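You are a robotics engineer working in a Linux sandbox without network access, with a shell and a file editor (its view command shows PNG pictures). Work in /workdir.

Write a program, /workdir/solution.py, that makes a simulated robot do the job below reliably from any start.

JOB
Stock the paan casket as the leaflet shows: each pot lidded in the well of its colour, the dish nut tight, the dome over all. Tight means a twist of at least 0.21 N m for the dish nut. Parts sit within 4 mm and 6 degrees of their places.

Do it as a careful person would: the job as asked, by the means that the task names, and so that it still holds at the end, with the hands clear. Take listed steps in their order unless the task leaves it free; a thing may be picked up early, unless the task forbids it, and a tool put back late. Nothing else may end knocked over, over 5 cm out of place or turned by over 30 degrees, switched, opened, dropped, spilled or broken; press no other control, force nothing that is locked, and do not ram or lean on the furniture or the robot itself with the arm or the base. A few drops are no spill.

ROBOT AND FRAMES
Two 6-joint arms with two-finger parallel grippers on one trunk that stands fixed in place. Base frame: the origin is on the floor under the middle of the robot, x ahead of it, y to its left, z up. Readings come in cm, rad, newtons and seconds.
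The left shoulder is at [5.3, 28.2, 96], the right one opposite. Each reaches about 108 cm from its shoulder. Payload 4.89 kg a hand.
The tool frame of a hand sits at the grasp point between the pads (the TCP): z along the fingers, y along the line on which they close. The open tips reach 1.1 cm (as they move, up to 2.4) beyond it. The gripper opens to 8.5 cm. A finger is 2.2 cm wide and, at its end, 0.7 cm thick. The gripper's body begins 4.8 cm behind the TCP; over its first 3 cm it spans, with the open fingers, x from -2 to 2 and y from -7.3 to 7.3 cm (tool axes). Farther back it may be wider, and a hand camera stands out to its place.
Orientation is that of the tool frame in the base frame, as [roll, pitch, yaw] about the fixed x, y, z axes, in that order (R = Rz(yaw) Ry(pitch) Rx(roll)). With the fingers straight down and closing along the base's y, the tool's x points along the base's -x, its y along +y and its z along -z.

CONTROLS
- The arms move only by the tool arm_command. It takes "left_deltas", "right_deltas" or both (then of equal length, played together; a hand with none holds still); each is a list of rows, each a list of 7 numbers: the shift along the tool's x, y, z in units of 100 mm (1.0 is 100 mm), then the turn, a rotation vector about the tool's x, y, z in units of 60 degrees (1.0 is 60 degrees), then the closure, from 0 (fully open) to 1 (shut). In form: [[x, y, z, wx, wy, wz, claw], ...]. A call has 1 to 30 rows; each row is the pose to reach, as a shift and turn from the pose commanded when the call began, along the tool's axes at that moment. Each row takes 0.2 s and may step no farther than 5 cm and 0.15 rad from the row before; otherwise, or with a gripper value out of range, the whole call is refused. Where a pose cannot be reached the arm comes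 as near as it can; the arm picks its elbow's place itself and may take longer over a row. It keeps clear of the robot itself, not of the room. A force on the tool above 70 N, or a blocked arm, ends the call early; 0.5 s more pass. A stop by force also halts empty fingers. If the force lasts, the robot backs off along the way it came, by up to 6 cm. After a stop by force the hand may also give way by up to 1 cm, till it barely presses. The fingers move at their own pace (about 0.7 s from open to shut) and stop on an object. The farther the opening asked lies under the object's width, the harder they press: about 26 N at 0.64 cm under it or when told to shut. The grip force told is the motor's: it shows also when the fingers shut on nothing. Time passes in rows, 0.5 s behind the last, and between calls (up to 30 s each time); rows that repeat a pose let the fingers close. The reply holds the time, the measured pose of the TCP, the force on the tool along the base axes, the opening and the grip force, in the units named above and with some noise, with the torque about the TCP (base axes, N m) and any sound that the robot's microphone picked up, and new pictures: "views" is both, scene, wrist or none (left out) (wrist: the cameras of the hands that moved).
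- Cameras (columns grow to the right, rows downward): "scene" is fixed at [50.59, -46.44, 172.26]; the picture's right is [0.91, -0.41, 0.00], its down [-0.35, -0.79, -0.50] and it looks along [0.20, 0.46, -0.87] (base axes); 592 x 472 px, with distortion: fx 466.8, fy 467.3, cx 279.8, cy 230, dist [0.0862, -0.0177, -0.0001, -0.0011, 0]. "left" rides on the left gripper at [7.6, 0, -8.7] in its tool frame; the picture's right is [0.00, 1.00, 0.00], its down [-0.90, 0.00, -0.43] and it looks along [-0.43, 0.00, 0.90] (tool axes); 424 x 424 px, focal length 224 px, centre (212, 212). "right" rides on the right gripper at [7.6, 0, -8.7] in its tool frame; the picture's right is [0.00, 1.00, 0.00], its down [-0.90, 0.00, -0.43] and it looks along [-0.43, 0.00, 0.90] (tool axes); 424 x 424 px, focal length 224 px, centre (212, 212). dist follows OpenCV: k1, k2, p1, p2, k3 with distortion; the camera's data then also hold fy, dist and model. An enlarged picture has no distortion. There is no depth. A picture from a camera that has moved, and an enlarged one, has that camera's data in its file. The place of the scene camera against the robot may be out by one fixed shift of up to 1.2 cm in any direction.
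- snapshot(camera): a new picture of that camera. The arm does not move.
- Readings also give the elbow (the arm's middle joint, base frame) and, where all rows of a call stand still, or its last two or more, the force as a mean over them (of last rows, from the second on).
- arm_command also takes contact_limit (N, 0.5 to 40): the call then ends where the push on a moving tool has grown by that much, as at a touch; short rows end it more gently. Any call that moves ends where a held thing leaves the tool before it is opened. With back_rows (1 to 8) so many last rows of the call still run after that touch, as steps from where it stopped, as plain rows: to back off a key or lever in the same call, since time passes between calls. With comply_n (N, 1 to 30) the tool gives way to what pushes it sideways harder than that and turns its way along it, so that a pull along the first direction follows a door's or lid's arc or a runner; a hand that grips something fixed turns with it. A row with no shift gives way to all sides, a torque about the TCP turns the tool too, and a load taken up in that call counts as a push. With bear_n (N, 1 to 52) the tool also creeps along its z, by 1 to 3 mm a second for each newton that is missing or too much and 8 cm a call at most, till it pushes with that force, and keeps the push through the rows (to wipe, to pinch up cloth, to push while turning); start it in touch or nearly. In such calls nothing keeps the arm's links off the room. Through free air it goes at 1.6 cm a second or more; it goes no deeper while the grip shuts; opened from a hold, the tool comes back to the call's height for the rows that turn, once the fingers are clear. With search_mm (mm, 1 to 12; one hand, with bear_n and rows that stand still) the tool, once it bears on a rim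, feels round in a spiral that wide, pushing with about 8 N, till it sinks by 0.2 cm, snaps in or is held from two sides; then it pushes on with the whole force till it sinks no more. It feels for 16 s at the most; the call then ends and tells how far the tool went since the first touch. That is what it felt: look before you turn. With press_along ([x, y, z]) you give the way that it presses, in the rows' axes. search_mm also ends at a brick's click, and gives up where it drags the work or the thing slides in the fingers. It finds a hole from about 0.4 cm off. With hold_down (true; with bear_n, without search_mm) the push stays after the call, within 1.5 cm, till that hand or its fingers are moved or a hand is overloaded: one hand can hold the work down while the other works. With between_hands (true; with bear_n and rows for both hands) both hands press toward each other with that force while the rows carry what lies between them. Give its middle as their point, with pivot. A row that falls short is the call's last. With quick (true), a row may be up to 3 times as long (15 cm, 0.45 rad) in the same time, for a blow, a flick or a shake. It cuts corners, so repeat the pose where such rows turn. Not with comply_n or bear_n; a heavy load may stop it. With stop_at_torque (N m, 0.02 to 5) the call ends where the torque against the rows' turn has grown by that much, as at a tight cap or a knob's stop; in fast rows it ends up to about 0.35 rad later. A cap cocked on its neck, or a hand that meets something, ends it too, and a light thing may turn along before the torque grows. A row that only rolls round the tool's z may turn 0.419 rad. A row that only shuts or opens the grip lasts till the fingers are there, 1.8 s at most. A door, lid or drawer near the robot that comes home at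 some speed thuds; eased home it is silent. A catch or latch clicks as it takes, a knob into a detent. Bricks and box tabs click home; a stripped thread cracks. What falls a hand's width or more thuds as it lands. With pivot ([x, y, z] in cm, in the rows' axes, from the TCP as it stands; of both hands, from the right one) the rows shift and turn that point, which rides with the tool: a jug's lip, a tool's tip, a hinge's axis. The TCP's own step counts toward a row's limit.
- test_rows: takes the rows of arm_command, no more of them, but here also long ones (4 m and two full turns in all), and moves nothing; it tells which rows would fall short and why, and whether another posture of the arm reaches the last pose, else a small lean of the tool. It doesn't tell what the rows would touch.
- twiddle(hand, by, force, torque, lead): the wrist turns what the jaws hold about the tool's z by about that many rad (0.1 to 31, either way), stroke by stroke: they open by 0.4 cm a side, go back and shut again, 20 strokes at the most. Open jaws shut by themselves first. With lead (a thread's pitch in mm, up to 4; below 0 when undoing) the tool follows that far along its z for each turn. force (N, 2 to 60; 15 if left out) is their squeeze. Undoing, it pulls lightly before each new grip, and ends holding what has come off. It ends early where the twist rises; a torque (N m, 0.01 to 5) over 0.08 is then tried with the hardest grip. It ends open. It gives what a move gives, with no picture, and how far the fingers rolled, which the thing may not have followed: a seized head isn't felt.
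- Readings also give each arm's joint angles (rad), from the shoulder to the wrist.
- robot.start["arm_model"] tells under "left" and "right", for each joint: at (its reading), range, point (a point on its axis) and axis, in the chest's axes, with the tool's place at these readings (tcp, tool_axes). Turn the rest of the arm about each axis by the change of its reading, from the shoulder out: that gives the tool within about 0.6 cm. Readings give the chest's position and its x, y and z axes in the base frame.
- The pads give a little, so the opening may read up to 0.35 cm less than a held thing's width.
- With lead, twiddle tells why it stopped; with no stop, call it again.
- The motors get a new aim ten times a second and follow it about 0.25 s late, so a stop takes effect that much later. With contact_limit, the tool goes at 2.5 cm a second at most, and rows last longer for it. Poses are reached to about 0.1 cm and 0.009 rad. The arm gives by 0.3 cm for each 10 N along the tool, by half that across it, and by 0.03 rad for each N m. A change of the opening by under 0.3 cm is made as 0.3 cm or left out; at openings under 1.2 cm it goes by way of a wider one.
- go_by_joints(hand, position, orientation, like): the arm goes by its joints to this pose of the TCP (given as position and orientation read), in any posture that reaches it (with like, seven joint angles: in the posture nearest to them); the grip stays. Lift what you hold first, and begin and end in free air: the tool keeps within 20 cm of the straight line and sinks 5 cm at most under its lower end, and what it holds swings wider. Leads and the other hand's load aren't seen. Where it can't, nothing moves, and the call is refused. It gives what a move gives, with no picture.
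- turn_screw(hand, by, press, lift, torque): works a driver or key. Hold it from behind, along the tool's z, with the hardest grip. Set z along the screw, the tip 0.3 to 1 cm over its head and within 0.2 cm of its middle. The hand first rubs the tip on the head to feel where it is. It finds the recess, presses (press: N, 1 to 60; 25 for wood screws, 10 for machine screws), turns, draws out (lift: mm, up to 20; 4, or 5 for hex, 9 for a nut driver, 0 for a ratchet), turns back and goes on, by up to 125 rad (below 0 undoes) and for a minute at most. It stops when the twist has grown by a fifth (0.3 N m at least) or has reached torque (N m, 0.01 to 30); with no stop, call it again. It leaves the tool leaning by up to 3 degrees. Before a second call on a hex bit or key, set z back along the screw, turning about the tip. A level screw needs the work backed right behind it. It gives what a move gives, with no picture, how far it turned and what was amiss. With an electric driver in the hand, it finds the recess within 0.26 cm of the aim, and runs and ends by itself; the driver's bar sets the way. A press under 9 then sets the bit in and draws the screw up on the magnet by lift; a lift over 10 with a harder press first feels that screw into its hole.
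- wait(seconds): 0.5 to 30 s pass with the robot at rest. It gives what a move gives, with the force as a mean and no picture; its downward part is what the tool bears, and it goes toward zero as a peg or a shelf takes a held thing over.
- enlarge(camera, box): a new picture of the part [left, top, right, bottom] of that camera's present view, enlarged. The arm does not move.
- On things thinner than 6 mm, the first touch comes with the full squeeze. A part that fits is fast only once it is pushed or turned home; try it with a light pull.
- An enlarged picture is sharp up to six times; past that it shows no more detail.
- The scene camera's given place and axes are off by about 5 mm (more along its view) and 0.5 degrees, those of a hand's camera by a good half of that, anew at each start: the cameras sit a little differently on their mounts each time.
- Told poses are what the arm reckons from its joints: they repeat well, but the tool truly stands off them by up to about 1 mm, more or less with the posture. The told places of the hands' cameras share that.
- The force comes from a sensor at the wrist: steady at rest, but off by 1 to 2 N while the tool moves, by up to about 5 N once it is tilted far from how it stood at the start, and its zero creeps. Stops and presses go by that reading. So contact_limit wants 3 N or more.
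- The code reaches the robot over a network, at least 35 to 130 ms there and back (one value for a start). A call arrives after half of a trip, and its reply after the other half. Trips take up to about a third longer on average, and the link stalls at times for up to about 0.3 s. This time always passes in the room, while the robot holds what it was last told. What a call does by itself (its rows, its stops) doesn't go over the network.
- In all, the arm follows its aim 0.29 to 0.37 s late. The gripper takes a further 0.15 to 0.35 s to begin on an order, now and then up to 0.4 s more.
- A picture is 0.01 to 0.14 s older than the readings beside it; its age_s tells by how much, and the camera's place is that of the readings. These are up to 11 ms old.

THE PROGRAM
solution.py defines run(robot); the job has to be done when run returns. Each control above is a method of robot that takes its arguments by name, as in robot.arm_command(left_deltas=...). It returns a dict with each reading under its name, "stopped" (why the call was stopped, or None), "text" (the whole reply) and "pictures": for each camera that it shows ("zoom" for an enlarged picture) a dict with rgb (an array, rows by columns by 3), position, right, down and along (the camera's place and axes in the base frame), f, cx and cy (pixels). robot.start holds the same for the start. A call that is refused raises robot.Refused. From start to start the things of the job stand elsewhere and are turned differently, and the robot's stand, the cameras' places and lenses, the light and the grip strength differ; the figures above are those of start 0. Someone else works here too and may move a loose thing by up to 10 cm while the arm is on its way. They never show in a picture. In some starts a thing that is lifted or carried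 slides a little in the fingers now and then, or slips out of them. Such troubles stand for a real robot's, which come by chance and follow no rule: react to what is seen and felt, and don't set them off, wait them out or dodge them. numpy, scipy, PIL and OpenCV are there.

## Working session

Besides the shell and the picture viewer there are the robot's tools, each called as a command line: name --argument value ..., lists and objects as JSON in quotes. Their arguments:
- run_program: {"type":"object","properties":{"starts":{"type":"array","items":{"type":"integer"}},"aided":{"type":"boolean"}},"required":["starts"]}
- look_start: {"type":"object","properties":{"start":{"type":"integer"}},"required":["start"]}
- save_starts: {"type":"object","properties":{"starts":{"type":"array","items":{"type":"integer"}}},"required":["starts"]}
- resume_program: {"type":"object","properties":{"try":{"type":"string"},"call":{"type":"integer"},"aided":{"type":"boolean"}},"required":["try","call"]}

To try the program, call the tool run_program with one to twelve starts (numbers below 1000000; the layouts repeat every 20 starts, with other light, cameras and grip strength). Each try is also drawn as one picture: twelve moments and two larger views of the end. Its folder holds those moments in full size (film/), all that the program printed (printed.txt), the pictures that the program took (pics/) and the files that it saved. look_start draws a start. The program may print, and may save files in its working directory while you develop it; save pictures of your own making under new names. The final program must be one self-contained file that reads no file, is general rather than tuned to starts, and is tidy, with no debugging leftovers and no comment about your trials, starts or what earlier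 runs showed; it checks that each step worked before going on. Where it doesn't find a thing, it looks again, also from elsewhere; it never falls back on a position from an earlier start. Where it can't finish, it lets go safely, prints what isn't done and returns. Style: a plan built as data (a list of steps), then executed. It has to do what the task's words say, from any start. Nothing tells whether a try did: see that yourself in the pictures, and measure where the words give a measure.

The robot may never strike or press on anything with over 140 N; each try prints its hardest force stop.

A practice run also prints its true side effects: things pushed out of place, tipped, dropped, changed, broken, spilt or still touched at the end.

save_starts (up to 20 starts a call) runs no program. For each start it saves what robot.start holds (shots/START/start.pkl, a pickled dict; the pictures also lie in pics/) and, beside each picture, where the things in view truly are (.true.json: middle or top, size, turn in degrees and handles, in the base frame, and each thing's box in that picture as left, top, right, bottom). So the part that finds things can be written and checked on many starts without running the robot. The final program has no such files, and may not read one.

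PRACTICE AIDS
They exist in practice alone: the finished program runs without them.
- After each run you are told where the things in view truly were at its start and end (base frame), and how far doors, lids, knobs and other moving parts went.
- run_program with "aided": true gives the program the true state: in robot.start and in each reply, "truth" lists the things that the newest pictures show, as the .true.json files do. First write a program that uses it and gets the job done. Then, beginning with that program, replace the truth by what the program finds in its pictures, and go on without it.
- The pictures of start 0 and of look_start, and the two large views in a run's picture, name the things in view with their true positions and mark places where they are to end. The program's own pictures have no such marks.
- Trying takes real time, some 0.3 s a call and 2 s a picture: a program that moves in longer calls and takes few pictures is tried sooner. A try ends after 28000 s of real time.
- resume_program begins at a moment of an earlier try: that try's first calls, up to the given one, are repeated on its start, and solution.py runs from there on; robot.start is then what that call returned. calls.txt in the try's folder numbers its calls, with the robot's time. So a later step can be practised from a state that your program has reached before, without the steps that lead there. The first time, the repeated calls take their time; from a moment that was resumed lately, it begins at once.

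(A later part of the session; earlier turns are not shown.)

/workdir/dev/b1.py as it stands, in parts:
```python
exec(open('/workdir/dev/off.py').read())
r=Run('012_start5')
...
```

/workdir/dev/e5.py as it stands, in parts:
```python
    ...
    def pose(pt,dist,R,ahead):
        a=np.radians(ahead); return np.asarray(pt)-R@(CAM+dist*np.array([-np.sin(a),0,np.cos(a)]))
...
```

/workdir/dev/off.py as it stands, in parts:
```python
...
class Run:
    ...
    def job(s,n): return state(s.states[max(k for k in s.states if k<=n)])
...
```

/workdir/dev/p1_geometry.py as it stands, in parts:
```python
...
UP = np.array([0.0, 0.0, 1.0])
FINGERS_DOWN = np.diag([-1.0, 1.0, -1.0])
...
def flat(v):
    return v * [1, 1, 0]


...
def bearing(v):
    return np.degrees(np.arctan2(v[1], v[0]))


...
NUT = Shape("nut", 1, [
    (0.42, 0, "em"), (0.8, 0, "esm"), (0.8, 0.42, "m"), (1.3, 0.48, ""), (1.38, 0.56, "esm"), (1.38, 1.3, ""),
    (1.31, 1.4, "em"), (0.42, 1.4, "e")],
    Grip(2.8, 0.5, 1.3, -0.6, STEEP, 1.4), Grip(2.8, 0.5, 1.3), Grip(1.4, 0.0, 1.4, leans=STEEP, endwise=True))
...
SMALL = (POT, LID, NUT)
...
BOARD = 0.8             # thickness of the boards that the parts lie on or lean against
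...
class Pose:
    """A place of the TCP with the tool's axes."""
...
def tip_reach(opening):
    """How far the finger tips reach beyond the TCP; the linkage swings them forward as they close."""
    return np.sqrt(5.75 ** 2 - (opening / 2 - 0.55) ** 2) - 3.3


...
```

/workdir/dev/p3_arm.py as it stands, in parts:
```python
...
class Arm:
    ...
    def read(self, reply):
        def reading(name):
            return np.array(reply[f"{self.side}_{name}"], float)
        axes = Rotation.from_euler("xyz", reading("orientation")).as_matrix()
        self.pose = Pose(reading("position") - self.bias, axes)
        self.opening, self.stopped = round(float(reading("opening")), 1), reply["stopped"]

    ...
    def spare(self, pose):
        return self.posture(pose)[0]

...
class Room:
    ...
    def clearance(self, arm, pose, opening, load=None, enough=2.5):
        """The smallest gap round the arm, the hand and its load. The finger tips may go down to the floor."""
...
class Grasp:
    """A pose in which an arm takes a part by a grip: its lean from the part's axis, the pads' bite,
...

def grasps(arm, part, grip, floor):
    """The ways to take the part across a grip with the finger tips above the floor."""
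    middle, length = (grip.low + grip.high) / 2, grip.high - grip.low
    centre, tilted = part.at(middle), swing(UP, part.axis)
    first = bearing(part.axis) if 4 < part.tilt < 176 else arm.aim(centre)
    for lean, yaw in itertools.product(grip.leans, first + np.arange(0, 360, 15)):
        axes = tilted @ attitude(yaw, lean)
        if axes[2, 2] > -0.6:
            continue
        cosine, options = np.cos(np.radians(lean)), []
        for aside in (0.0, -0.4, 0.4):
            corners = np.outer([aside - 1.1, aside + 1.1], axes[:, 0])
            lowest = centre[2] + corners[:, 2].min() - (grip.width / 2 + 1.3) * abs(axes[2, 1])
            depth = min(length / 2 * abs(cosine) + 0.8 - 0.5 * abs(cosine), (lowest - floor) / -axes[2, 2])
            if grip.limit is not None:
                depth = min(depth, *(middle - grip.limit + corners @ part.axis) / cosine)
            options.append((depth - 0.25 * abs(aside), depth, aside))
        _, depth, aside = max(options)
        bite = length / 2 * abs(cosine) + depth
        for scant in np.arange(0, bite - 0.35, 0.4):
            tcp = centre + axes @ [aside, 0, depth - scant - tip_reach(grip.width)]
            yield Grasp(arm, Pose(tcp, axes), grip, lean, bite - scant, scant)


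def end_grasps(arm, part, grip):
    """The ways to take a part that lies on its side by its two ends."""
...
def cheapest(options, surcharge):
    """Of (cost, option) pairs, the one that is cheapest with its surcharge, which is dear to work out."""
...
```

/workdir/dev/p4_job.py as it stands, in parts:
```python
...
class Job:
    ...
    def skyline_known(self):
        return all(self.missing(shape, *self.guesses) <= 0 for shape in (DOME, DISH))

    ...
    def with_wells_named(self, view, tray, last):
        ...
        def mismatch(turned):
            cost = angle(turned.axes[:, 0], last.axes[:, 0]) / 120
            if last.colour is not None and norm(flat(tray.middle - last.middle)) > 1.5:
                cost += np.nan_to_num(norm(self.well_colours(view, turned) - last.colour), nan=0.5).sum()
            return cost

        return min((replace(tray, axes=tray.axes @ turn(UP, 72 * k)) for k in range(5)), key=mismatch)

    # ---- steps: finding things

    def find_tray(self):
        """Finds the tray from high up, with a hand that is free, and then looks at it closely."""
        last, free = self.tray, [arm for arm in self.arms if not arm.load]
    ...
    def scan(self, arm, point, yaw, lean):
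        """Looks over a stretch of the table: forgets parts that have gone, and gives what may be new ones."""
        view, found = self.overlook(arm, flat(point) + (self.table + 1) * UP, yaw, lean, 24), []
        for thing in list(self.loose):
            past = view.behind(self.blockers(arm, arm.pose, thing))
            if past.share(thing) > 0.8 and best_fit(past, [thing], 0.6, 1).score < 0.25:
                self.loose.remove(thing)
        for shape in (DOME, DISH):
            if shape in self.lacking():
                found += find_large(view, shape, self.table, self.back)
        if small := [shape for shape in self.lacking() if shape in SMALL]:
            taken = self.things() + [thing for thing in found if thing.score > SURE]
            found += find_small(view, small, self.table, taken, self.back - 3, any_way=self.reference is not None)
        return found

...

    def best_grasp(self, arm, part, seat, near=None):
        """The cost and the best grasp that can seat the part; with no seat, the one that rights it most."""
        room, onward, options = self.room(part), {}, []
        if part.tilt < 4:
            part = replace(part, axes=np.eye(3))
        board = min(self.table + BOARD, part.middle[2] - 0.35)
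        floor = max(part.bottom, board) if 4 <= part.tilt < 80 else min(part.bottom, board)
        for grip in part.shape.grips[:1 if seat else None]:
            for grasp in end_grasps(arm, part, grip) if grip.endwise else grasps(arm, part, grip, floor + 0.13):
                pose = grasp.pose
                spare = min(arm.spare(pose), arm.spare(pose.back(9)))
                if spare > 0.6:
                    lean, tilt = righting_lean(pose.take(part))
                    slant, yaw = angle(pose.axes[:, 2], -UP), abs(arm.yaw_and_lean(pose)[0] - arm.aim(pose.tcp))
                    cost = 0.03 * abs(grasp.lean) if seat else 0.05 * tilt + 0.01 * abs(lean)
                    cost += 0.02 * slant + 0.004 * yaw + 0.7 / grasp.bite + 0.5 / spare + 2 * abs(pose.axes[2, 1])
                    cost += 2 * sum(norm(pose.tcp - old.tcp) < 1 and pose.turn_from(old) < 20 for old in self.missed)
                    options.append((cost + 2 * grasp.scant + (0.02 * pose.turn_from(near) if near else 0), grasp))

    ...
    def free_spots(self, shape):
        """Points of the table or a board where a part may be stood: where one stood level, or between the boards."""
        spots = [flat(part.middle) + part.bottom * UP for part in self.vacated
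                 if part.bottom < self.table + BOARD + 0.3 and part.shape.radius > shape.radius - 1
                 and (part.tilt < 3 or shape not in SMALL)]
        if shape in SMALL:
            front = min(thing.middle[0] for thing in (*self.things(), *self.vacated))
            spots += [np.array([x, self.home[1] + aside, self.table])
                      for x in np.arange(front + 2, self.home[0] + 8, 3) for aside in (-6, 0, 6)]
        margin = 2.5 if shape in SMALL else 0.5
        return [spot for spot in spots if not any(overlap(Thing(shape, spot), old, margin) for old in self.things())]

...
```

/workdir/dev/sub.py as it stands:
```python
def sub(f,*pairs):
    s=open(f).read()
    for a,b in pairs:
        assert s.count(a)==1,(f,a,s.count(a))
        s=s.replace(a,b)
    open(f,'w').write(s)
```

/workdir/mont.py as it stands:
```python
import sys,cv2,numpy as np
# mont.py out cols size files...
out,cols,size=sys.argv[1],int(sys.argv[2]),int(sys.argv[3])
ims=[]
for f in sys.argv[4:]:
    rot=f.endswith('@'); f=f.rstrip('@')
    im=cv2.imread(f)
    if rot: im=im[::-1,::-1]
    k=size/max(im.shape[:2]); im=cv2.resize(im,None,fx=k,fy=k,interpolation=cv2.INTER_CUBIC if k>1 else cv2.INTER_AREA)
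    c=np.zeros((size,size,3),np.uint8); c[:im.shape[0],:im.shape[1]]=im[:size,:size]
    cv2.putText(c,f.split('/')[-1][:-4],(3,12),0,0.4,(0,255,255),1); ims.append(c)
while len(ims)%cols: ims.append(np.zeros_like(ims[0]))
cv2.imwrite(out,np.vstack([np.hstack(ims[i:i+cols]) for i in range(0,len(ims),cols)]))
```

```bash
cd /workdir/dev; cat dbg.py; cat mkd.sh mk.sh; ls /workdir/runs/024_start2007 | head -80
```

```text
# ================================================================ development harness
import pickle, time, os, traceback
_LOG=open('log.txt','w',buffering=1); _S=dict(t=0.,n=0,truth=[],pic=0,step='',depth=0,job=None,drops=0)
np.set_printoptions(precision=2,suppress=True,linewidth=200)
def log(*a): print('%6.1f #%d'%(_S['t'],_S['n']),' '*_S['depth'],*a,file=_LOG)
_NAMES={'tray':'tray','dome':'casket dome','dish':'leaf dish','nut':'dish nut','lid':'pot lid','pot':' pot'}
def _true(t):
    c=[x for x in _S['truth'] if x['name'].endswith(_NAMES[t.shape.name])]
    if not c: return ''
    x=min(c,key=lambda x:norm(np.array(x['centre'])-t.middle))
    return ' | err %s tilt %s %s'%(t.middle-x['centre'],x['tilt'],x['name'][:6] if t.shape is POT else 'yaw %s'%x['yaw'] if t.shape is TRAY else '')
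def fmt(x):
    if isinstance(x,Thing): return '<%s %s t%.0f s%.2f%s>'%(x.shape.name,x.middle,x.tilt,x.score,'' if x.colour is None or x.shape is TRAY else ' c%s'%x.colour)
    if isinstance(x,Pose): return '(%s yaw%.0f lean%.0f)'%(x.tcp,bearing(-x.axes[:,0]),angle(x.axes[:,2],-UP))
    if isinstance(x,Grasp): return '{%s %s w%.1f lean%d bite%.1f}'%(x.arm.side,fmt(x.pose),x.grip.width,x.lean,x.bite)
    if isinstance(x,Arm): return x.side
    if isinstance(x,Seat): return 'seat:%s%s'%(x.shape.name,'' if x.well is None else x.well)
    if isinstance(x,(list,tuple)): return '['+' '.join(map(fmt,x))+']'
    if isinstance(x,(View,Room)): return '.'
    if isinstance(x,float): return '%.2f'%x
    return str(x)
def _save(view,things,tag):
    im=np.clip(view.rgb[:,:,::-1],0,255).astype(np.uint8).copy()
    for t in things:
        for q in view.edges(t,max(t.shape.size/25,5/view.scale(t.middle)))[1]: cv2.circle(im,tuple(np.round(q).astype(int).tolist()),0,(255,0,255),-1)
    im=im[::-1,::-1].copy(); cv2.putText(im,'%d %s %s'%(_S['n'],tag,' '.join('%.2f'%t.score for t in things[:6])),(2,14),0,0.5,(0,255,255))
    cv2.imwrite('v%04d_%s.jpg'%(_S['n'],tag),im)
class _Robot:
    def __init__(s,r): s.r=r; s.start=r.start; s.Refused=r.Refused
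    def __getattr__(s,name):
        f=getattr(s.r,name)
        def g(**kw):
            if _S['n']>globals().get('MAXCALLS',1000) or time.process_time()>globals().get('MAXCPU',900): raise RuntimeError('dev budget spent')
            r=f(**kw); _S['n']+=1; _S['t']=r.get('time_s',_S['t'])
            if r.get('pictures') and 'truth' in r: _S['truth']=r['truth']
            opts={k:v for k,v in kw.items() if not k.endswith('deltas') and k not in('camera','box')}
            if r['stopped'] or opts:
                sd=kw.get('hand') or ('left' if 'left_deltas' in kw else 'right')
                extra=[l[:170] for l in r['text'].split('\n') if l and not l.startswith(('left','right','chest','time_s','stopped'))]
                log('  .',name,fmt(list(opts.items())),r[sd+'_position'],'F',r[sd+'_wrist_force'],'T',r[sd+'_wrist_torque'],'o',r[sd+'_opening'],(r['stopped'] or '')[:110],extra or '')
            elif 'text' in r and any(w in r['text'] for w in('thud','click','crack','sound')): log('  SOUND',[l for l in r['text'].split('\n') if any(w in l for w in('thud','click','crack','sound'))])
            return r
        return g
def _wrap(name,pre=True):
    f=getattr(Job,name)
    def g(self,*a,**k):
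        if pre: log('>',name,*map(fmt,a))
        _S['depth']+=1; t0=time.process_time()
        try: r=f(self,*a,**k)
        finally: _S['depth']-=1
        if name=='look_at':
            _save(r[0],[r[1]],r[1].shape.name); log('look',a[0].side,fmt(r[1]),'moved',r[1].middle-a[1].middle,_true(r[1]))
        elif name=='look_at_load':
            t=a[0].pose.carry(a[0].load); _save(_S['view'],[t],'load'); log('load',fmt(t),'in hand',a[0].load.middle,a[0].load.axis,'o',a[0].opening,_true(t))
        elif name in('scan','changes'): _save(_S['view' if name=='scan' else 'whole'],r,name); [log('  cand',fmt(t),_true(t)) for t in r]; log('  cpu %.1f'%(time.process_time()-t0))
        elif name=='inspect': log('  =',fmt(r),_true(r) if r else '')
        elif name=='calibrate': m=[x for x in self.arms if x.side==a[0]][0].mount_error; log('  = mount',m[0],np.degrees(m[1]),'table %.2f'%self.table,self.tray.colour.ravel())
        elif name=='best_grasp': log('grasp',a[0].side,fmt(a[1]),fmt(r),'cpu %.1f'%(time.process_time()-t0))
        elif name in('line_up','thread_left'): log('  =',name,fmt(r))
        elif name=='lower': log('  = lower %.2f'%(a[0].pose.tcp[2]-a[1].tcp[2]))
        return r
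    setattr(Job,name,g)
for _n in('find_tray','calibrate','scan','changes','inspect','pick','place','confirm','slide_tray','put_down','lay_aside','recover'): _wrap(_n)
for _n in('look_at','look_at_load','best_grasp','lower','line_up','thread_left'): _wrap(_n,False)
_identify=identify
def identify(view,*a):
    t0=time.process_time(); r=_identify(view,*a); _save(view,[r],'id'); log('identify',fmt(r),_true(r),'cpu %.0f'%(time.process_time()-t0)); return r
_changed=changed_spots
def changed_spots(view,before,*a):
    r=_changed(view,before,*a); _S['whole']=view; log('changed',fmt(r),'truth',[(x['name'],x['centre'],x['tilt']) for x in _S['truth'] if x['tilt']>35 and 'board' not in x['name']]); return r
_view=Arm.view
def _v(self,*a,**k): _S['view']=_view(self,*a,**k); return _S['view']
Arm.view=_v
_set=Arm.set_opening
def _so(self,o): _set(self,o); log('  opening %.2f ->'%o,self.opening)
Arm.set_opening=_so
class _P(pickle.Pickler):
    def persistent_id(s,o):
        if isinstance(o,Shape): return o.name
        if isinstance(o,_Robot): return 'robot'
        if isinstance(o,type) and o.__name__ in('Job','Arm','Thing','Pose','Seat','Grip','View'): return o.__name__
def _dump(job,tag):
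    with open('state_%d_%s.pkl'%(_S['n'],tag),'wb') as f: _P(f).dump((job,_S['number']))
def _load(path,robot):
    class U(pickle.Unpickler):
        def persistent_load(s,i): return robot if i=='robot' else globals()[i] if i[0].isupper() else globals()[i.upper()]
    return U(open(path,'rb')).load()
_stock=Job.take_stock
def _ts(self):
    _dump(self,'s%d'%_S['number'])
    return _stock(self)
Job.take_stock=_ts
def _ti(self,text):
    Exception.__init__(self,text); log('TROUBLE',text)
    if text.startswith('not found'): raise RuntimeError(text)
Trouble.__init__=_ti
# drops made on purpose, to practise the recovery
_travel=Job.travel
def _tr(self,arm,goal,opening=None):
    rng=_S['rng']; D=globals().get('DROPS',{})
    if arm.load and arm.load is not _S.get('decided') and norm(flat(goal.tcp-arm.pose.tcp))>8 and D.get(arm.load.shape.name,0)>_S.setdefault('d'+arm.load.shape.name,0) and rng.random()<(0.5 if arm.load.shape.count>1 else 1):
        _S['d'+arm.load.shape.name]+=1
        t=rng.uniform(0.1,0.8) if rng.random()<0.4 else rng.uniform(0.8,1.0)
        tcp=arm.pose.tcp+t*(goal.tcp-arm.pose.tcp)+[*rng.normal(0,1,2),0]; tcp[2]=max(tcp[2],goal.tcp[2])
        lean=rng.uniform(0,35 if arm.load.shape in SMALL else 10)
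        _travel(self,arm,arm.within_reach(Pose(tcp,turn(heading(rng.uniform(0,360)),lean)@goal.axes)))
        log('DROP ON PURPOSE',fmt(arm.pose.carry(arm.load)),'tray',self.tray.middle); print('drop',arm.load.shape.name,_S['n'])
        arm.set_opening(arm.opening+0.8); arm.set_opening(0)
        raise Trouble('dropped on purpose')
    return _travel(self,arm,goal,opening)
Job.travel=_tr
def run(robot):
    robot=_Robot(robot); first=0
    _S['rng']=np.random.default_rng(int(sum(p['rgb'].sum() for p in robot.start.get('pictures',{}).values()))+globals().get('SEED',0))
    if 'RESUME' in globals():
        job,first=_load(RESUME,robot); _S['n']=int(RESUME.split('_')[-2])
    else: job=Job(robot)
    try:
        for number,step in list(enumerate(PLAN))[first:globals().get('UNTIL',99)]:
            _S['number']=number; log('STEP',step.text); _dump(job,'s%d'%number)
            if not perform(job,step) and step.needed:
                print('not done',step.text); perform(job,Step('let go',Job.stand_down,tries=1)); return
        print('done at',_S['t'],'s, calls',_S['n'],'cpu %.0f'%time.process_time())
    except Exception:
        log(traceback.format_exc()); print(traceback.format_exc()[-500:])
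#!/bin/bash
# development build; arguments are extra python lines
cd /workdir/dev; cat p1_geometry.py p2_vision.py p3_arm.py p4_job.py dbg.py > /workdir/solution.py
for l in "$@"; do echo "$l" >> /workdir/solution.py; done
python -m py_compile /workdir/solution.py
#!/bin/bash
cd /workdir/dev; cat "$@" > /workdir/solution.py
calls.txt
film
film.png
log.txt
pics
printed.txt
solution.py
state_479_s7.pkl
state_506_s7.pkl
v0486_changes.jpg
v0488_scan.jpg
v0490_id.jpg
v0492_id.jpg
v0497_dish.jpg
v0503_load.jpg
v0508_changes.jpg
v0510_scan.jpg
v0512_id.jpg
v0514_id.jpg
v0516_id.jpg
v0520_scan.jpg
v0523_scan.jpg
v0526_scan.jpg
v0529_scan.jpg
v0531_id.jpg
v0534_scan.jpg
v0537_scan.jpg
v0540_scan.jpg
v0543_scan.jpg
v0546_scan.jpg
v0549_scan.jpg
v0551_id.jpg
v0553_id.jpg
v0555_id.jpg
v0557_id.jpg
v0559_id.jpg
v0562_id.jpg
v0564_id.jpg
v0566_id.jpg
v0568_id.jpg
v0570_id.jpg
v0572_id.jpg
v0574_id.jpg
v0576_id.jpg
v0578_id.jpg
v0580_id.jpg
v0583_id.jpg
v0585_id.jpg
v0587_id.jpg
v0590_id.jpg
v0594_id.jpg
v0596_id.jpg
```

```bash
cd /workdir/dev; head -70 /workdir/runs/024_start2007/log.txt | cut -c1-220; ./py ../mont.py /tmp/m.png 4 420 /workdir/runs/024_start2007/v04{86,88,90,92,97}*.jpg /workdir/runs/024_start2007/v05{03,08,12}*.jpg
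```

```text
   0.0 #479  STEP screw the nut on tight
   0.0 #479  > changes
1142.8 #481   changed [[101.59 -53.51  77.49] [106.39 -58.71  77.49] [102.79 -51.11  77.49] [101.39 -55.51  77.49] [109.39 -53.51  77.49]] truth []
1142.8 #486    cpu 7.2
1142.8 #486  > scan right [83.02 -2.58 77.47] 18.19 5
1153.1 #488    cand <nut [107.06   6.17  77.29] t46 s0.23> 
1153.1 #488    cpu 2.0
1153.1 #488  > inspect <nut [83.02 -2.58 77.47] t0 s0.00>
1158.7 #490   identify <nut [83.04 -2.57 77.46] t18 s0.62>  cpu 16
1178.9 #492   identify <nut [82.95 -2.52 77.48] t18 s0.58>  cpu 16
1178.9 #492    = <nut [82.95 -2.52 77.48] t18 s0.58> 
1178.9 #492  grasp right <nut [82.95 -2.52 77.48] t18 s0.58> [inf None] cpu 0.2
1178.9 #492  grasp left <nut [82.95 -2.52 77.48] t18 s0.58> [inf None] cpu 0.2
1178.9 #492  > lay_aside [<nut [82.95 -2.52 77.48] t18 s0.58>]
1178.9 #492   grasp right <nut [82.95 -2.52 77.48] t18 s0.58> [inf None] cpu 0.2
1178.9 #492   grasp left <nut [82.95 -2.52 77.48] t18 s0.58> [inf None] cpu 0.2
1178.9 #492   grasp right <dish [81.67  3.92 83.29] t0 s0.00> [1.22 {right ([81.35  3.78 85.52] yaw23 lean10) w2.2 lean10 bite1.0}] cpu 0.1
1178.9 #492   grasp left <dish [81.67  3.92 83.29] t0 s0.00> [0.95 {left ([81.67  3.92 85.37] yaw-18 lean0) w2.2 lean0 bite1.2}] cpu 0.1
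1178.9 #492   > pick <dish [81.67  3.92 83.29] t0 s0.00> {left ([81.67  3.92 85.37] yaw-18 lean0) w2.2 lean0 bite1.2} None
1209.7 #497    look left <dish [81.56  3.76 83.13] t0 s0.75> moved [-0.11 -0.15 -0.16] 
1209.7 #497    grasp left <dish [81.56  3.76 83.13] t0 s0.75> [1.45 {left ([81.56  3.76 85.21] yaw-18 lean0) w2.2 lean0 bite1.2}] cpu 0.1
1215.7 #499      . arm_command [[contact_limit 6]] [81.61, 3.7, 87.02] F [0.0, 0.6, 0.4] T [-0.11, -0.01, 0.0] o 3.61  
1218.8 #500      . arm_command [[contact_limit 3.50]] [81.61, 3.75, 85.2] F [0.0, 0.6, 0.5] T [-0.08, -0.02, 0.01] o 3.61  
1220.3 #501      opening 0.00 -> 2.1
1223.0 #503    load <dish [81.54  3.74 87.87] t0 s0.63> in hand [ 0.04 -0.03  2.07] [ 0.   -0.01 -1.  ] o 2.1 
1223.0 #503   > put_down left
1226.5 #504      . arm_command [[contact_limit 6]] [81.63, 3.76, 85.19] F [0.0, 0.1, 0.9] T [-0.06, -0.02, 0.0] o 2.09 stopped in row 13 (left hand): the force on the tool changed by as much as was asked; the commanded p
1227.7 #505      opening 3.56 -> 3.6
1230.6 #506  > changes
1233.9 #508   changed [] truth []
1233.9 #508    cpu 0.1
1233.9 #508  > scan left [81.59  3.72 83.11] -17.77 5
1236.7 #510    cand <dish [83.13  3.88 78.72] t13 s0.41> 
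1236.7 #510    cand <nut [84.54 -8.66 77.7 ] t114 s0.24> 
1236.7 #510    cand <nut [74.78 -8.38 77.58] t74 s0.20> 
1236.7 #510    cpu 1.8
1236.7 #510  > inspect <dish [83.13  3.88 78.72] t13 s0.41>
1243.5 #512   identify <dish [81.54  3.75 83.13] t0 s0.66>  cpu 3
1250.2 #514   identify <dish [81.58  3.74 83.14] t0 s0.66>  cpu 1
1250.2 #514    = <dish [81.58  3.74 83.14] t0 s0.66> 
1250.2 #514  > inspect <nut [81.59  3.72 83.11] t0 s0.00>
1254.1 #516   identify <pot [74.86  5.93 90.46] t95 s0.16>  cpu 13
1254.1 #516    = None 
1254.1 #516  > scan right [ 84.69 -26.11  81.02] 0 5
1277.5 #520    cpu 0.3
1277.5 #520  > scan left [84.69 33.89 81.02] 0 5
1285.5 #523    cand <nut [97.41 60.95 77.68] t126 s0.32> 
1285.5 #523    cand <nut [101.88  59.36  77.47] t60 s0.27> 
1285.5 #523    cand <nut [102.39  56.07  77.68] t99 s0.25> 
1285.5 #523    cand <nut [107.16   5.5   77.7 ] t128 s0.23> 
1285.5 #523    cpu 1.0
1285.5 #523  > scan right [ 84.69 -26.11  81.02] -35 18
1294.1 #526    cpu 0.7
1294.1 #526  > scan left [84.69 33.89 81.02] 35 18
1302.5 #529    cand <nut [89.39 60.74 77.45] t55 s0.41> 
1302.5 #529    cand <nut [99.77 53.35 77.69] t116 s0.33> 
1302.5 #529    cand <nut [100.79  64.73  77.46] t145 s0.30> 
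1302.5 #529    cand <nut [97.86 45.69 77.26] t49 s0.24> 
1302.5 #529    cand <nut [96.85 66.14 77.62] t134 s0.23> 
1302.5 #529    cand <nut [102.69  62.13  77.61] t142 s0.20> 
1302.5 #529    cpu 2.1
1302.5 #529  > inspect <nut [89.39 60.74 77.45] t55 s0.41>
1308.7 #531   identify <nut [86.77 63.49 76.72] t8 s0.10>  cpu 8
1308.7 #531    = None 
1308.7 #531  > scan right [87.69 -2.11 81.02] 20 8
1325.7 #534    cand <nut [107.04   6.36  77.31] t47 s0.21> 
1325.7 #534    cpu 2.0
1325.7 #534  > scan left [87.69  9.89 81.02] -20 8
1337.0 #537    cand <nut [106.66   8.92  77.68] t126 s0.24> 
1337.0 #537    cand <nut [77.04 -8.89 77.68] t117 s0.22> 
```

View /tmp/m.png

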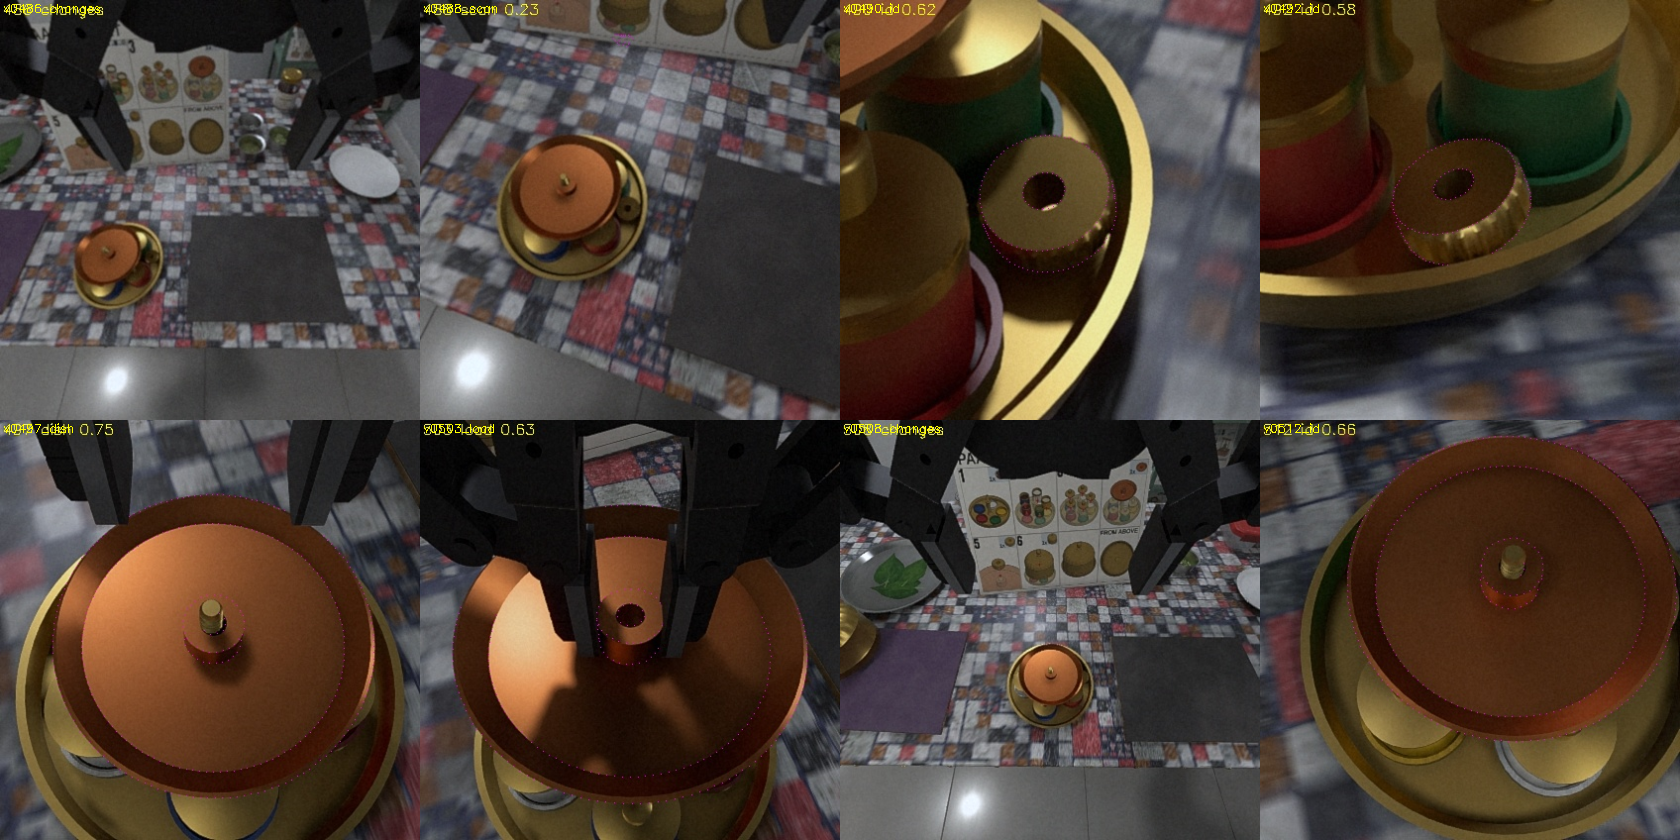

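```bash
cd /workdir/dev; cat > /tmp/e.py <<'EOF'
from sub import sub
sub('p4_job.py',
("""        spots = [flat(part.middle) + part.bottom * UP for part in self.vacated
                 if part.bottom < self.table + BOARD + 0.3 and part.shape.radius > shape.radius - 1
                 and (part.tilt < 3 or shape not in SMALL)]
""","""        spots = [flat(part.middle) + part.bottom * UP for part in self.vacated
                 if part.bottom < self.table + BOARD + 0.3 and part.middle[0] + shape.radius < self.back
                 and (part.tilt < 3 or part.shape is shape not in SMALL)]
"""),
("""        for thing in list(self.loose):
            past =""","""        for thing in list(self.loose) if self.skyline_known() else ():
            past ="""))
EOF
PYTHONPATH=. ./py /tmp/e.py; grep -A3 "inspect <nut" /workdir/runs/024_start2007/log.txt | tail -50 | cut -c1-150; ./mkd.sh "RESUME='/workdir/runs/022_start2007/state_479_s7.pkl'" "MAXCALLS=1400" "MAXCPU=1500"
```

```text
1377.3 #551   identify <nut [88.85 70.26 77.85] t58 s0.13>  cpu 4
1377.3 #551    = None 
1377.3 #551  > inspect <nut [85.26 62.05 77.28] t44 s0.30>
1386.0 #553   identify <nut [84.23 58.55 76.86] t99 s0.15>  cpu 4
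1386.0 #553    = None 
1386.0 #553  > inspect <nut [85.92 60.08 78.65] t133 s0.45>
1395.6 #555   identify <nut [86.85 59.53 78.27] t110 s0.17>  cpu 8
1395.6 #555    = None 
1395.6 #555  > inspect <nut [99.13 59.73 77.27] t49 s0.35>
1408.3 #557   identify <nut [97.26 61.5  79.09] t60 s0.23>  cpu 4
1408.3 #557    = None 
1408.3 #557  > inspect <nut [98.25 57.49 77.62] t132 s0.46>
1414.5 #559   identify <pot [100.31  58.12  78.74] t75 s0.19>  cpu 4
1414.5 #559    = None 
1414.5 #559  > inspect <nut [87.17  3.92 79.11] t0 s0.00>
1426.3 #562   identify <pot [84.99  8.31 84.48] t120 s0.22>  cpu 12
1426.3 #562    = None 
1426.3 #562  > inspect <nut [86.12  7.15 79.11] t0 s0.00>
1441.0 #564   identify <lid [86.37 11.   84.66] t84 s0.29>  cpu 12
1457.3 #566   identify <nut [83.46 11.76 86.33] t131 s0.32>  cpu 12
1457.3 #566    = None 
1457.3 #566  > inspect <nut [83.37  9.15 79.11] t0 s0.00>
1473.8 #568   identify <lid [80.53  3.27 77.76] t151 s0.13>  cpu 13
1473.8 #568    = None 
1473.8 #568  > inspect <nut [79.97  9.15 79.11] t0 s0.00>
1489.3 #570   identify <nut [78.15 19.39 87.69] t126 s0.02>  cpu 13
1489.3 #570    = None 
1489.3 #570  > inspect <nut [77.22  7.15 79.11] t0 s0.00>
1504.7 #572   identify <pot [77.45  9.39 85.18] t51 s0.00>  cpu 17
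1504.7 #572    = None 
1504.7 #572  > inspect <nut [76.17  3.92 79.11] t0 s0.00>
1526.0 #574   identify <pot [69.77  6.47 87.09] t147 s0.31>  cpu 17
1546.8 #576   identify <pot [69.16 -2.01 85.05] t127 s0.00>  cpu 16
1546.8 #576    = None 
1546.8 #576  > inspect <nut [77.22  0.68 79.11] t0 s0.00>
1565.0 #578   identify <lid [76.79 -1.34 81.55] t40 s0.36>  cpu 17
1585.6 #580   identify <pot [71.55  3.8  85.53] t105 s0.22>  cpu 18
1585.6 #580    = None 
1585.6 #580  > inspect <nut [79.97 -1.31 79.11] t0 s0.00>
1614.4 #583   identify <lid [77.1  -1.18 86.07] t40 s0.13>  cpu 19
1614.4 #583    = None 
1614.4 #583  > inspect <nut [83.37 -1.31 79.11] t0 s0.00>
1635.8 #585   identify <nut [80.07 -1.34 82.39] t139 s0.40>  cpu 18
1658.3 #587   identify <nut [82.91 -2.54 77.53] t18 s0.54>  cpu 20
1685.2 #590   identify <nut [82.93 -2.66 77.55] t18 s0.40>  cpu 19
--
1685.2 #590  > inspect <nut [86.12  0.68 79.11] t0 s0.00>
1716.0 #594   identify <lid [88.18 -3.84 79.75] t150 s0.29>  cpu 19
1739.9 #596   identify <pot [78.59  3.3  87.18] t30 s0.19>  cpu 17
1739.9 #596    = None 
```

resume_program --try "022_start2007" --call 479

```text
start 2007: the program ran to its end; ended at 2244 s after 292 calls; force stops 0; side effects: none; picture: runs/025_start2007/film.png
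truly, at the start (base frame, cm): paan casket tray middle [92.5, 3.8, 80.6], turned 4.0 degrees; white pot middle [69.8, -31.8, 78.2], turned -77.0 degrees; pot lid middle [76.5, 46.1, 78.0], turned -14.0 degrees; blue pot middle [92.9, -36.0, 78.5], turned -116.0 degrees; pot lid middle [71.5, 32.3, 77.8], turned -65.0 degrees; red pot middle [90.2, -9.2, 78.3], turned -105.0 degrees; pot lid middle [84.8, 24.2, 78.0], turned -164.0 degrees; green pot middle [77.0, -13.5, 78.5], turned 117.0 degrees; pot lid middle [93.3, 26.5, 78.0], turned 34.0 degrees; yellow pot middle [76.4, -30.5, 78.5], turned 87.0 degrees; pot lid middle [87.1, 36.8, 78.0], turned -136.0 degrees; leaf dish middle [86.3, -25.0, 77.6], turned -90.0 degrees; casket dome middle [89.2, 50.1, 83.8], turned 92.0 degrees; dish nut middle [83.7, -33.8, 77.5], turned 89.0 degrees; dome board middle [83.4, 38.6, 76.4], turned -92.0 degrees; pot board middle [82.0, -25.0, 76.4], turned -90.0 degrees
truly, at the end (base frame, cm): paan casket tray middle [81.6, 3.9, 80.6], turned 7.0 degrees; white pot middle [81.1, 8.8, 78.2], turned -162.0 degrees; pot lid middle [81.1, 8.8, 80.5], turned -66.0 degrees; blue pot middle [76.8, 4.8, 78.2], turned -108.0 degrees; pot lid middle [86.2, -25.0, 78.0], turned -51.0 degrees; red pot middle [76.3, -30.5, 78.5], turned 171.0 degrees; pot lid middle [86.1, 6.0, 80.5], turned 178.0 degrees; green pot middle [87.0, 36.9, 78.5], turned 173.0 degrees; pot lid middle [77.1, -13.5, 78.0], turned 7.0 degrees; yellow pot middle [86.1, 5.9, 78.2], turned 129.0 degrees; pot lid middle [76.8, 4.9, 80.5], turned 148.0 degrees; leaf dish middle [84.9, 24.3, 77.6], turned 53.0 degrees; casket dome middle [89.2, 50.1, 83.8], turned 92.0 degrees; dish nut middle [82.8, -2.6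, 77.4], turned -163.0 degrees
screw the nut on tight: the nut can't be taken as it lies
screw the nut on tight: the nut can't be taken as it lies
screw the nut on tight: the nut can't be taken as it lies
screw the nut on tight: the nut can't be taken as it lies
screw the nut on tight: the nut can't be taken as it lies
screw the nut on tight: the nut can't be taken as it lies
screw the nut on tight: the nut can't be taken as it lies
screw the nut on tight: the nut can't be taken as it lies
not done screw the nut on tight
```

```bash
cd /workdir/dev; R=/workdir/runs/025_start2007; grep -v "opening\|  \. arm\|look \|load <\|cand\|cpu [0-9.]*$" $R/log.txt | cut -c1-150 | sed -n 1,75p; grep "grasp" $R/log.txt | tail -8 | cut -c1-150; ./py ../mont.py /tmp/m.png 4 420 $(ls $R/v*_id.jpg | tail -4)
```

```text
   0.0 #479  STEP screw the nut on tight
   0.0 #479  > changes
1142.8 #481   changed [[101.88 -53.15  77.49] [106.48 -58.55  77.49] [102.68 -51.35  77.49] [101.48 -55.15  77.49] [109.48 -53.55  77.49]] truth []
1142.8 #486  > scan right [83.02 -2.58 77.47] 18.19 5
1154.8 #488  > inspect <nut [83.02 -2.58 77.47] t0 s0.00>
1183.8 #492    = <nut [82.96 -2.49 77.45] t19 s0.59> 
1183.8 #492  > lay_aside [<nut [82.96 -2.49 77.45] t19 s0.59>]
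1183.8 #492   > pick <dish [81.67  3.92 83.29] t0 s0.00> {left ([81.67  3.92 85.37] yaw-18 lean0) w2.2 lean0 bite1.2} None
1230.5 #503   > put_down left
1247.5 #508  > changes
1251.2 #510   changed [[84.69 23.88 77.59] [82.89  3.68 77.59] [74.89  5.08 77.59] [83.29 15.88 77.59] [77.89 -2.72 77.59]] truth []
1251.2 #515  > inspect <dish [84.87 24.3  77.58] t0 s0.82>
1267.6 #517    = <dish [84.9  24.27 77.53] t0 s0.82> 
1267.6 #517  > lay_aside [<nut [82.96 -2.49 77.45] t19 s0.59>]
1267.6 #517   > pick <lid [84.98  0.32 80.69] t0 s0.00> {left ([84.65  0.43 83.31] yaw-19 lean10) w1.3 lean10 bite0.8} None
1289.1 #527   > put_down left
1305.9 #532  > changes
1309.4 #534   changed [[ 76.88 -12.84  78.04] [85.68  0.36 78.04] [ 77.68 -10.04  78.04] [ 77.68 -15.64  78.04] [ 74.68 -14.84  78.04]] truth []
1309.4 #539  > inspect <lid [ 77.14 -13.47  77.85] t1 s0.74>
1329.8 #542    = <lid [ 77.21 -13.43  78.13] t0 s0.72> 
1329.8 #542  > lay_aside [<nut [82.96 -2.49 77.45] t19 s0.59>]
1329.8 #542   > pick <pot [84.98  0.32 78.31] t0 s0.00> {left ([84.98  0.32 81.07] yaw-49 lean0) w4.0 lean0 bite1.2} None
1362.7 #553   > put_down left
1383.1 #559  > changes
1388.7 #562   changed [[86.59 36.35 78.49] [104.39 -47.65  78.49] [87.79 38.95 78.49] [62.19 21.75 78.49] [62.99 25.55 78.49]] truth []
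1388.7 #567  > inspect <pot [86.99 36.89 78.57] t0 s0.73>
1399.5 #569    = <pot [87.07 36.89 78.46] t0 s0.84 c[-0.66  0.47]> 
1399.5 #569  > lay_aside [<nut [82.96 -2.49 77.45] t19 s0.59>]
1399.5 #569   > pick <lid [79.27 -0.34 80.69] t0 s0.00> {right ([79.27 -0.34 83.16] yaw20 lean0) w1.3 lean0 bite1.0} None
1426.8 #580   > put_down right
1443.5 #585  > changes
1447.4 #587   changed [[ 85.94 -23.91  78.04] [79.94 -0.31 78.04] [ 86.74 -26.71  78.04] [ 86.74 -21.11  78.04] [ 88.94 -24.11  78.04]] truth []
1447.4 #592  > inspect <lid [ 86.33 -24.71  78.29] t0 s0.58>
1460.4 #594    = <lid [ 86.37 -24.94  78.19] t0 s0.70> 
1460.4 #594  > lay_aside [<nut [82.96 -2.49 77.45] t19 s0.59>]
1460.4 #594   > pick <pot [79.27 -0.34 78.31] t0 s0.00> {right ([79.28 -0.41 80.51] yaw95 lean20) w4.0 lean20 bite1.8} None
1488.0 #604   > put_down right
1506.6 #609  > changes
1510.7 #611   changed [[ 76.05 -30.    78.49] [ 77.25 -32.6   78.49] [77.65 -0.2  78.49] [ 76.65 -27.2   78.49] [ 73.85 -28.2   78.49]] truth []
1510.7 #616  > inspect <pot [ 76.47 -30.46  78.55] t0 s0.77>
1523.3 #618    = <pot [ 76.41 -30.53  78.6 ] t0 s0.76 c[0.98 0.02]> 
1523.3 #618  > lay_aside [<nut [82.96 -2.49 77.45] t19 s0.59>]
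1523.3 #618   TROUBLE the nut can't be taken as it lies
1523.3 #618  > recover
1523.3 #618   > find_tray
1540.8 #622  > changes
1544.2 #624   changed [[ 76.26 -30.45  77.49] [ 77.06 -32.25  77.49] [ 76.46 -28.45  77.49] [76.26  0.35 77.49] [79.86 -0.45 77.49]] truth []
1544.2 #629  > inspect <nut [82.39 -2.53 78.42] t9 s0.54>
1574.3 #633    = <nut [82.96 -2.51 77.48] t18 s0.75> 
1574.3 #633  > lay_aside [<nut [82.96 -2.51 77.48] t18 s0.75>]
1574.3 #633   TROUBLE the nut can't be taken as it lies
1574.3 #633  > recover
1578.0 #634   > find_tray
1595.2 #638  > changes
1598.7 #640   changed [[ 76.22 -30.63  77.49] [ 76.62 -28.63  77.49] [ 77.02 -32.43  77.49] [ 74.22 -30.43  77.49] [ 77.02 -26.63  77.49]] truth []
1598.7 #645  > inspect <nut [ 71.56 -27.7   80.2 ] t94 s0.24>
1639.2 #649    = None 
1639.2 #649  > scan right [82.96 -2.51 77.48] 18.24 5
1659.2 #651  > inspect <nut [82.96 -2.51 77.48] t0 s0.00>
1729.4 #664    = <nut [82.89 -2.58 77.31] t17 s0.75> 
1729.4 #664  > lay_aside [<nut [82.89 -2.58 77.31] t17 s0.75>]
1729.4 #664   TROUBLE the nut can't be taken as it lies
1729.4 #664  > recover
1733.2 #665   > find_tray
1758.9 #672  > changes
1762.4 #674   changed [[ 76.2  -30.46  77.49] [ 77.   -32.26  77.49] [ 76.6  -28.46  77.49] [76.4   0.14 77.49] [ 74.4  -31.26  77.49]] truth []
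1762.4 #679  > inspect <nut [75.49 -1.99 80.29] t99 s0.29>
1787.1 #681    = None 
1787.1 #681  > inspect <nut [ 71.72 -32.38  79.1 ] t95 s0.23>
1825.3 #685    = None 
1825.3 #685  > scan right [82.89 -2.58 77.31] 18.21 5
1839.9 #687  > inspect <nut [82.89 -2.58 77.31] t0 s0.00>
1852.5 #691    = <nut [82.91 -2.61 77.53] t17 s0.59> 
1852.5 #691  > lay_aside [<nut [82.91 -2.61 77.53] t17 s0.59>]
1852.5 #691   TROUBLE the nut can't be taken as it lies
1921.8 #708   grasp right <nut [82.91 -2.64 77.49] t17 s0.58> [inf None] cpu 0.2
1921.8 #708   grasp left <nut [82.91 -2.64 77.49] t17 s0.58> [inf None] cpu 0.2
2004.3 #727   grasp right <nut [82.97 -2.68 77.42] t18 s0.61> [inf None] cpu 0.2
2004.3 #727   grasp left <nut [82.97 -2.68 77.42] t18 s0.61> [inf None] cpu 0.2
2138.8 #752   grasp right <nut [82.9  -2.62 77.52] t17 s0.58> [inf None] cpu 0.3
2138.8 #752   grasp left <nut [82.9  -2.62 77.52] t17 s0.58> [inf None] cpu 0.2
2216.4 #768   grasp right <nut [82.92 -2.77 77.41] t17 s0.57> [inf None] cpu 0.2
2216.4 #768   grasp left <nut [82.92 -2.77 77.41] t17 s0.57> [inf None] cpu 0.2
```

View /tmp/m.png

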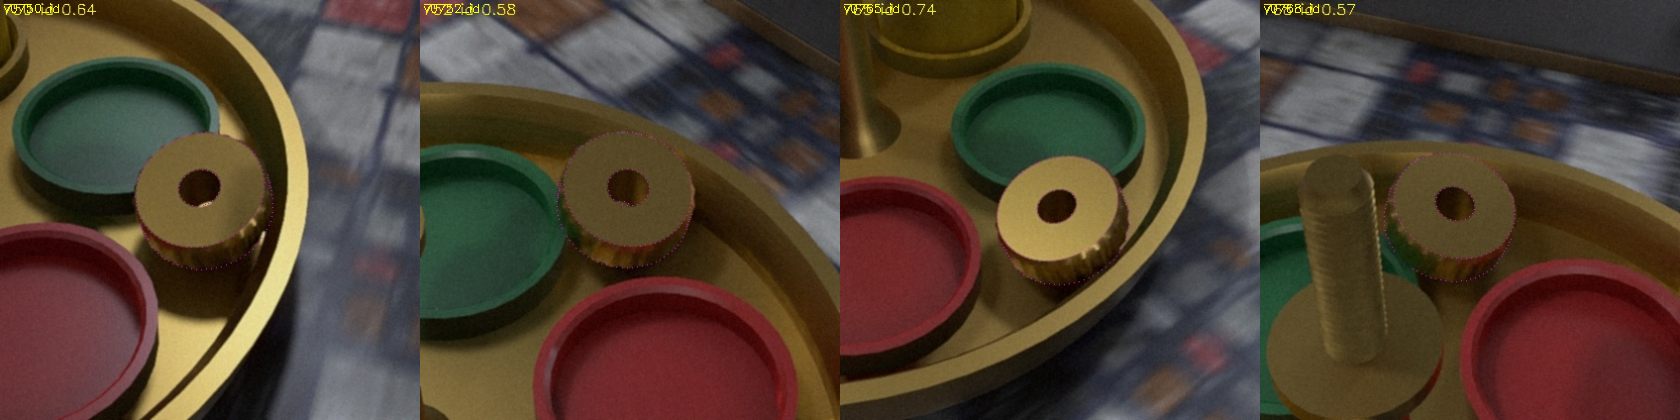

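```bash
cd /workdir/dev; ls /workdir/runs/025_start2007/*.pkl | tr '\n' ' '; cat > /tmp/d10.py <<'EOF'
exec(open('/workdir/dev/off.py').read())
r=Run('025_start2007'); job=r.job(609)
nut=[t for t in job.loose if t.shape is NUT][0]
print(job.tray.middle,nut.middle,nut.axis,nut.bottom,job.table)
room=job.room(nut)
for name,part in(('as is',nut),('level',replace(nut,axes=np.eye(3)))):
  for arm in job.arms:
    out=[]
    board = min(job.table + BOARD, part.middle[2] - 0.35)
    floor = max(part.bottom, board) if 4 <= part.tilt < 80 else min(part.bottom, board)
    for grip in NUT.grips[:2]:
      for g in grasps(arm,part,grip,floor+0.13):
        if arm.spare(g.pose)>0.6:
          out.append((min(room.clearance(arm,g.pose,g.opening),room.clearance(arm,g.pose,g.grip.width)),g.lean,bearing(g.pose.axes[:,1]),g.bite,g.opening))
    print(name,arm.side); print(np.array(sorted(out,reverse=True)[:6]))
    print(job.best_grasp(arm,part,None)[0] if part is nut else '')
EOF
./py /tmp/d10.py
```

```text
/workdir/runs/025_start2007/state_479_s7.pkl /workdir/runs/025_start2007/state_508_s7.pkl /workdir/runs/025_start2007/state_532_s7.pkl /workdir/runs/025_start2007/state_559_s7.pkl /workdir/runs/025_start2007/state_585_s7.pkl /workdir/runs/025_start2007/state_609_s7.pkl /workdir/runs/025_start2007/state_622_s7.pkl /workdir/runs/025_start2007/state_638_s7.pkl /workdir/runs/025_start2007/state_672_s7.pkl /workdir/runs/025_start2007/state_695_s7.pkl /workdir/runs/025_start2007/state_712_s7.pkl /workdir/runs/025_start2007/state_732_s7.pkl /workdir/runs/025_start2007/state_756_s7.pkl [81.67  3.92 80.76] [82.96 -2.49 77.45] [-0.31  0.08  0.95] 76.53410901837447 75.9902772281105
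as is right
[[   0.     30.   -104.27    0.86    4.2 ]
 [   0.     30.   -104.27    0.86    3.7 ]
 [   0.     30.   -104.27    0.46    4.2 ]
 [   0.     30.   -104.27    0.46    3.7 ]
 [   0.     30.   -118.51    0.62    4.2 ]
 [   0.     30.   -118.51    0.62    3.7 ]]
inf
as is left
[[  0.    30.   -75.58   0.38   4.2 ]
 [  0.    30.   -75.58   0.38   3.7 ]
 [  0.    20.    89.98   0.46   4.2 ]
 [  0.    20.    75.73   0.74   4.2 ]
 [  0.    20.    61.49   0.46   4.2 ]
 [  0.    20.   -60.8    0.37   4.2 ]]
inf
level right
[[   0.14  -30.      3.26    0.43    3.7 ]
 [   0.14   30.   -176.74    0.43    3.7 ]
 [   0.14  -15.      3.26    0.6     3.7 ]
 [   0.14   15.   -176.74    0.6     3.7 ]
 [   0.06   20.   -161.74    0.54    4.2 ]
 [   0.06  -20.     18.26    0.54    4.2 ]]

level left
[[   0.04    0.      8.63    0.7     3.7 ]
 [   0.04    0.   -171.37    0.7     3.7 ]
 [   0.02    0.     23.63    0.7     3.7 ]
 [   0.02    0.   -156.37    0.7     3.7 ]
 [   0.02  -20.   -171.37    0.54    4.2 ]
 [   0.     45.    143.63    0.67    4.2 ]]
```

```bash
cd /workdir/dev; mkdir -p old/v5; cp p?_*.py old/v5/; cat > /tmp/e.py <<'EOF'
from sub import sub
sub('p3_arm.py',
('''def grasps(arm, part, grip, floor):
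    """The ways to take the part across a grip with the finger tips above the floor."""''',
'''def grasps(arm, part, grip, floor, awkward=False):
    """The ways to take the part across a grip with the finger tips above the floor; if asked, awkward ones too."""'''),
('''        _, depth, aside = max(options)
        bite = length / 2 * abs(cosine) + depth
        for scant in np.arange(0, bite - 0.35, 0.4):
            tcp = centre + axes @ [aside, 0, depth - scant - tip_reach(grip.width)]
            yield Grasp(arm, Pose(tcp, axes), grip, lean, bite - scant, scant)
''','''        best = max(options)
        for worth, depth, aside in options if awkward else [best]:
            bite = length / 2 * abs(cosine) + depth
            for scant in np.arange(0, bite - 0.35, 0.2 if awkward else 0.4):
                tcp = centre + axes @ [aside, 0, depth - scant - tip_reach(grip.width)]
                yield Grasp(arm, Pose(tcp, axes), grip, lean, bite - scant, scant + best[0] - worth)
'''))
sub('p4_job.py',
('''    def best_grasp(self, arm, part, seat, near=None):
        """The cost and the best grasp that can seat the part; with no seat, the one that rights it most."""
        room, onward, options = self.room(part), {}, []
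        if part.tilt < 4:
            part = replace(part, axes=np.eye(3))
        board = min(self.table + BOARD, part.middle[2] - 0.35)
        floor = max(part.bottom, board) if 4 <= part.tilt < 80 else min(part.bottom, board)
        for grip in part.shape.grips[:1 if seat else None]:
            for grasp in end_grasps(arm, part, grip) if grip.endwise else grasps(arm, part, grip, floor + 0.13):
                pose = grasp.pose
''','''    def best_grasp(self, arm, part, seat, near=None, awkward=False):
        """The cost and the best grasp that can seat the part; with no seat, the one that rights it most.

        Only where nothing else fits is a part taken awkwardly: off its middle, and as if it didn't lean a little.
        """
        room, onward, options, given = self.room(part), {}, [], part
        if part.tilt < 4 or awkward and not 30 < part.tilt < 150:
            part = replace(part, axes=np.eye(3) if part.tilt < 90 else FINGERS_DOWN)
        board = min(self.table + BOARD, part.middle[2] - 0.35)
        floor = 0.13 + (max(part.bottom, board) if 4 <= part.tilt < 80 else min(part.bottom, board))
        for grip in part.shape.grips[:1 if seat else None]:
            for grasp in end_grasps(arm, part, grip) if grip.endwise else grasps(arm, part, grip, floor, awkward):
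                pose = grasp.pose
'''),
('''            return cost

        return cheapest(options, surcharge)
''','''            return cost

        cost, grasp = cheapest(options, surcharge)
        if grasp or seat or awkward or part.shape not in SMALL:
            return cost, grasp
        cost, grasp = self.best_grasp(arm, given, None, near, True)
        return cost + 5, grasp
'''))
EOF
PYTHONPATH=. ./py /tmp/e.py; cat > /tmp/d10.py <<'EOF'
exec(open('/workdir/dev/off.py').read())
r=Run('025_start2007')
for n in (508,532,559,585,609):
  job=r.job(n)
  nut=[t for t in job.loose if t.shape is NUT][0]
  for arm in job.arms:
    t=time.time(); c,g=job.best_grasp(arm,nut,None)
    print(n,arm.side,c,g and (g.lean,bearing(g.pose.axes[:,1]),g.bite,g.opening,g.pose.tcp,job.room(nut).clearance(arm,g.pose,g.opening)),'%.1f s'%(time.time()-t))
EOF
./py /tmp/d10.py
```

```text
508 right inf None 1.7 s
508 left inf None 1.7 s
532 right inf None 3.0 s
532 left inf None 3.0 s
559 right inf None 3.0 s
559 left inf None 2.8 s
585 right inf None 2.9 s
585 left inf None 2.7 s
609 right 9.993803212496742 (0, np.float64(-161.7424035212467), np.float64(0.5), 4.199999999999999, array([82.83, -2.11, 79.94]), np.float64(0.32171476496665163)) 2.9 s
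609 left 9.75202540907484 (0, np.float64(8.632150047154001), np.float64(0.5), 4.199999999999999, array([82.9 , -2.09, 79.94]), np.float64(0.3880451359394783)) 2.6 s
```

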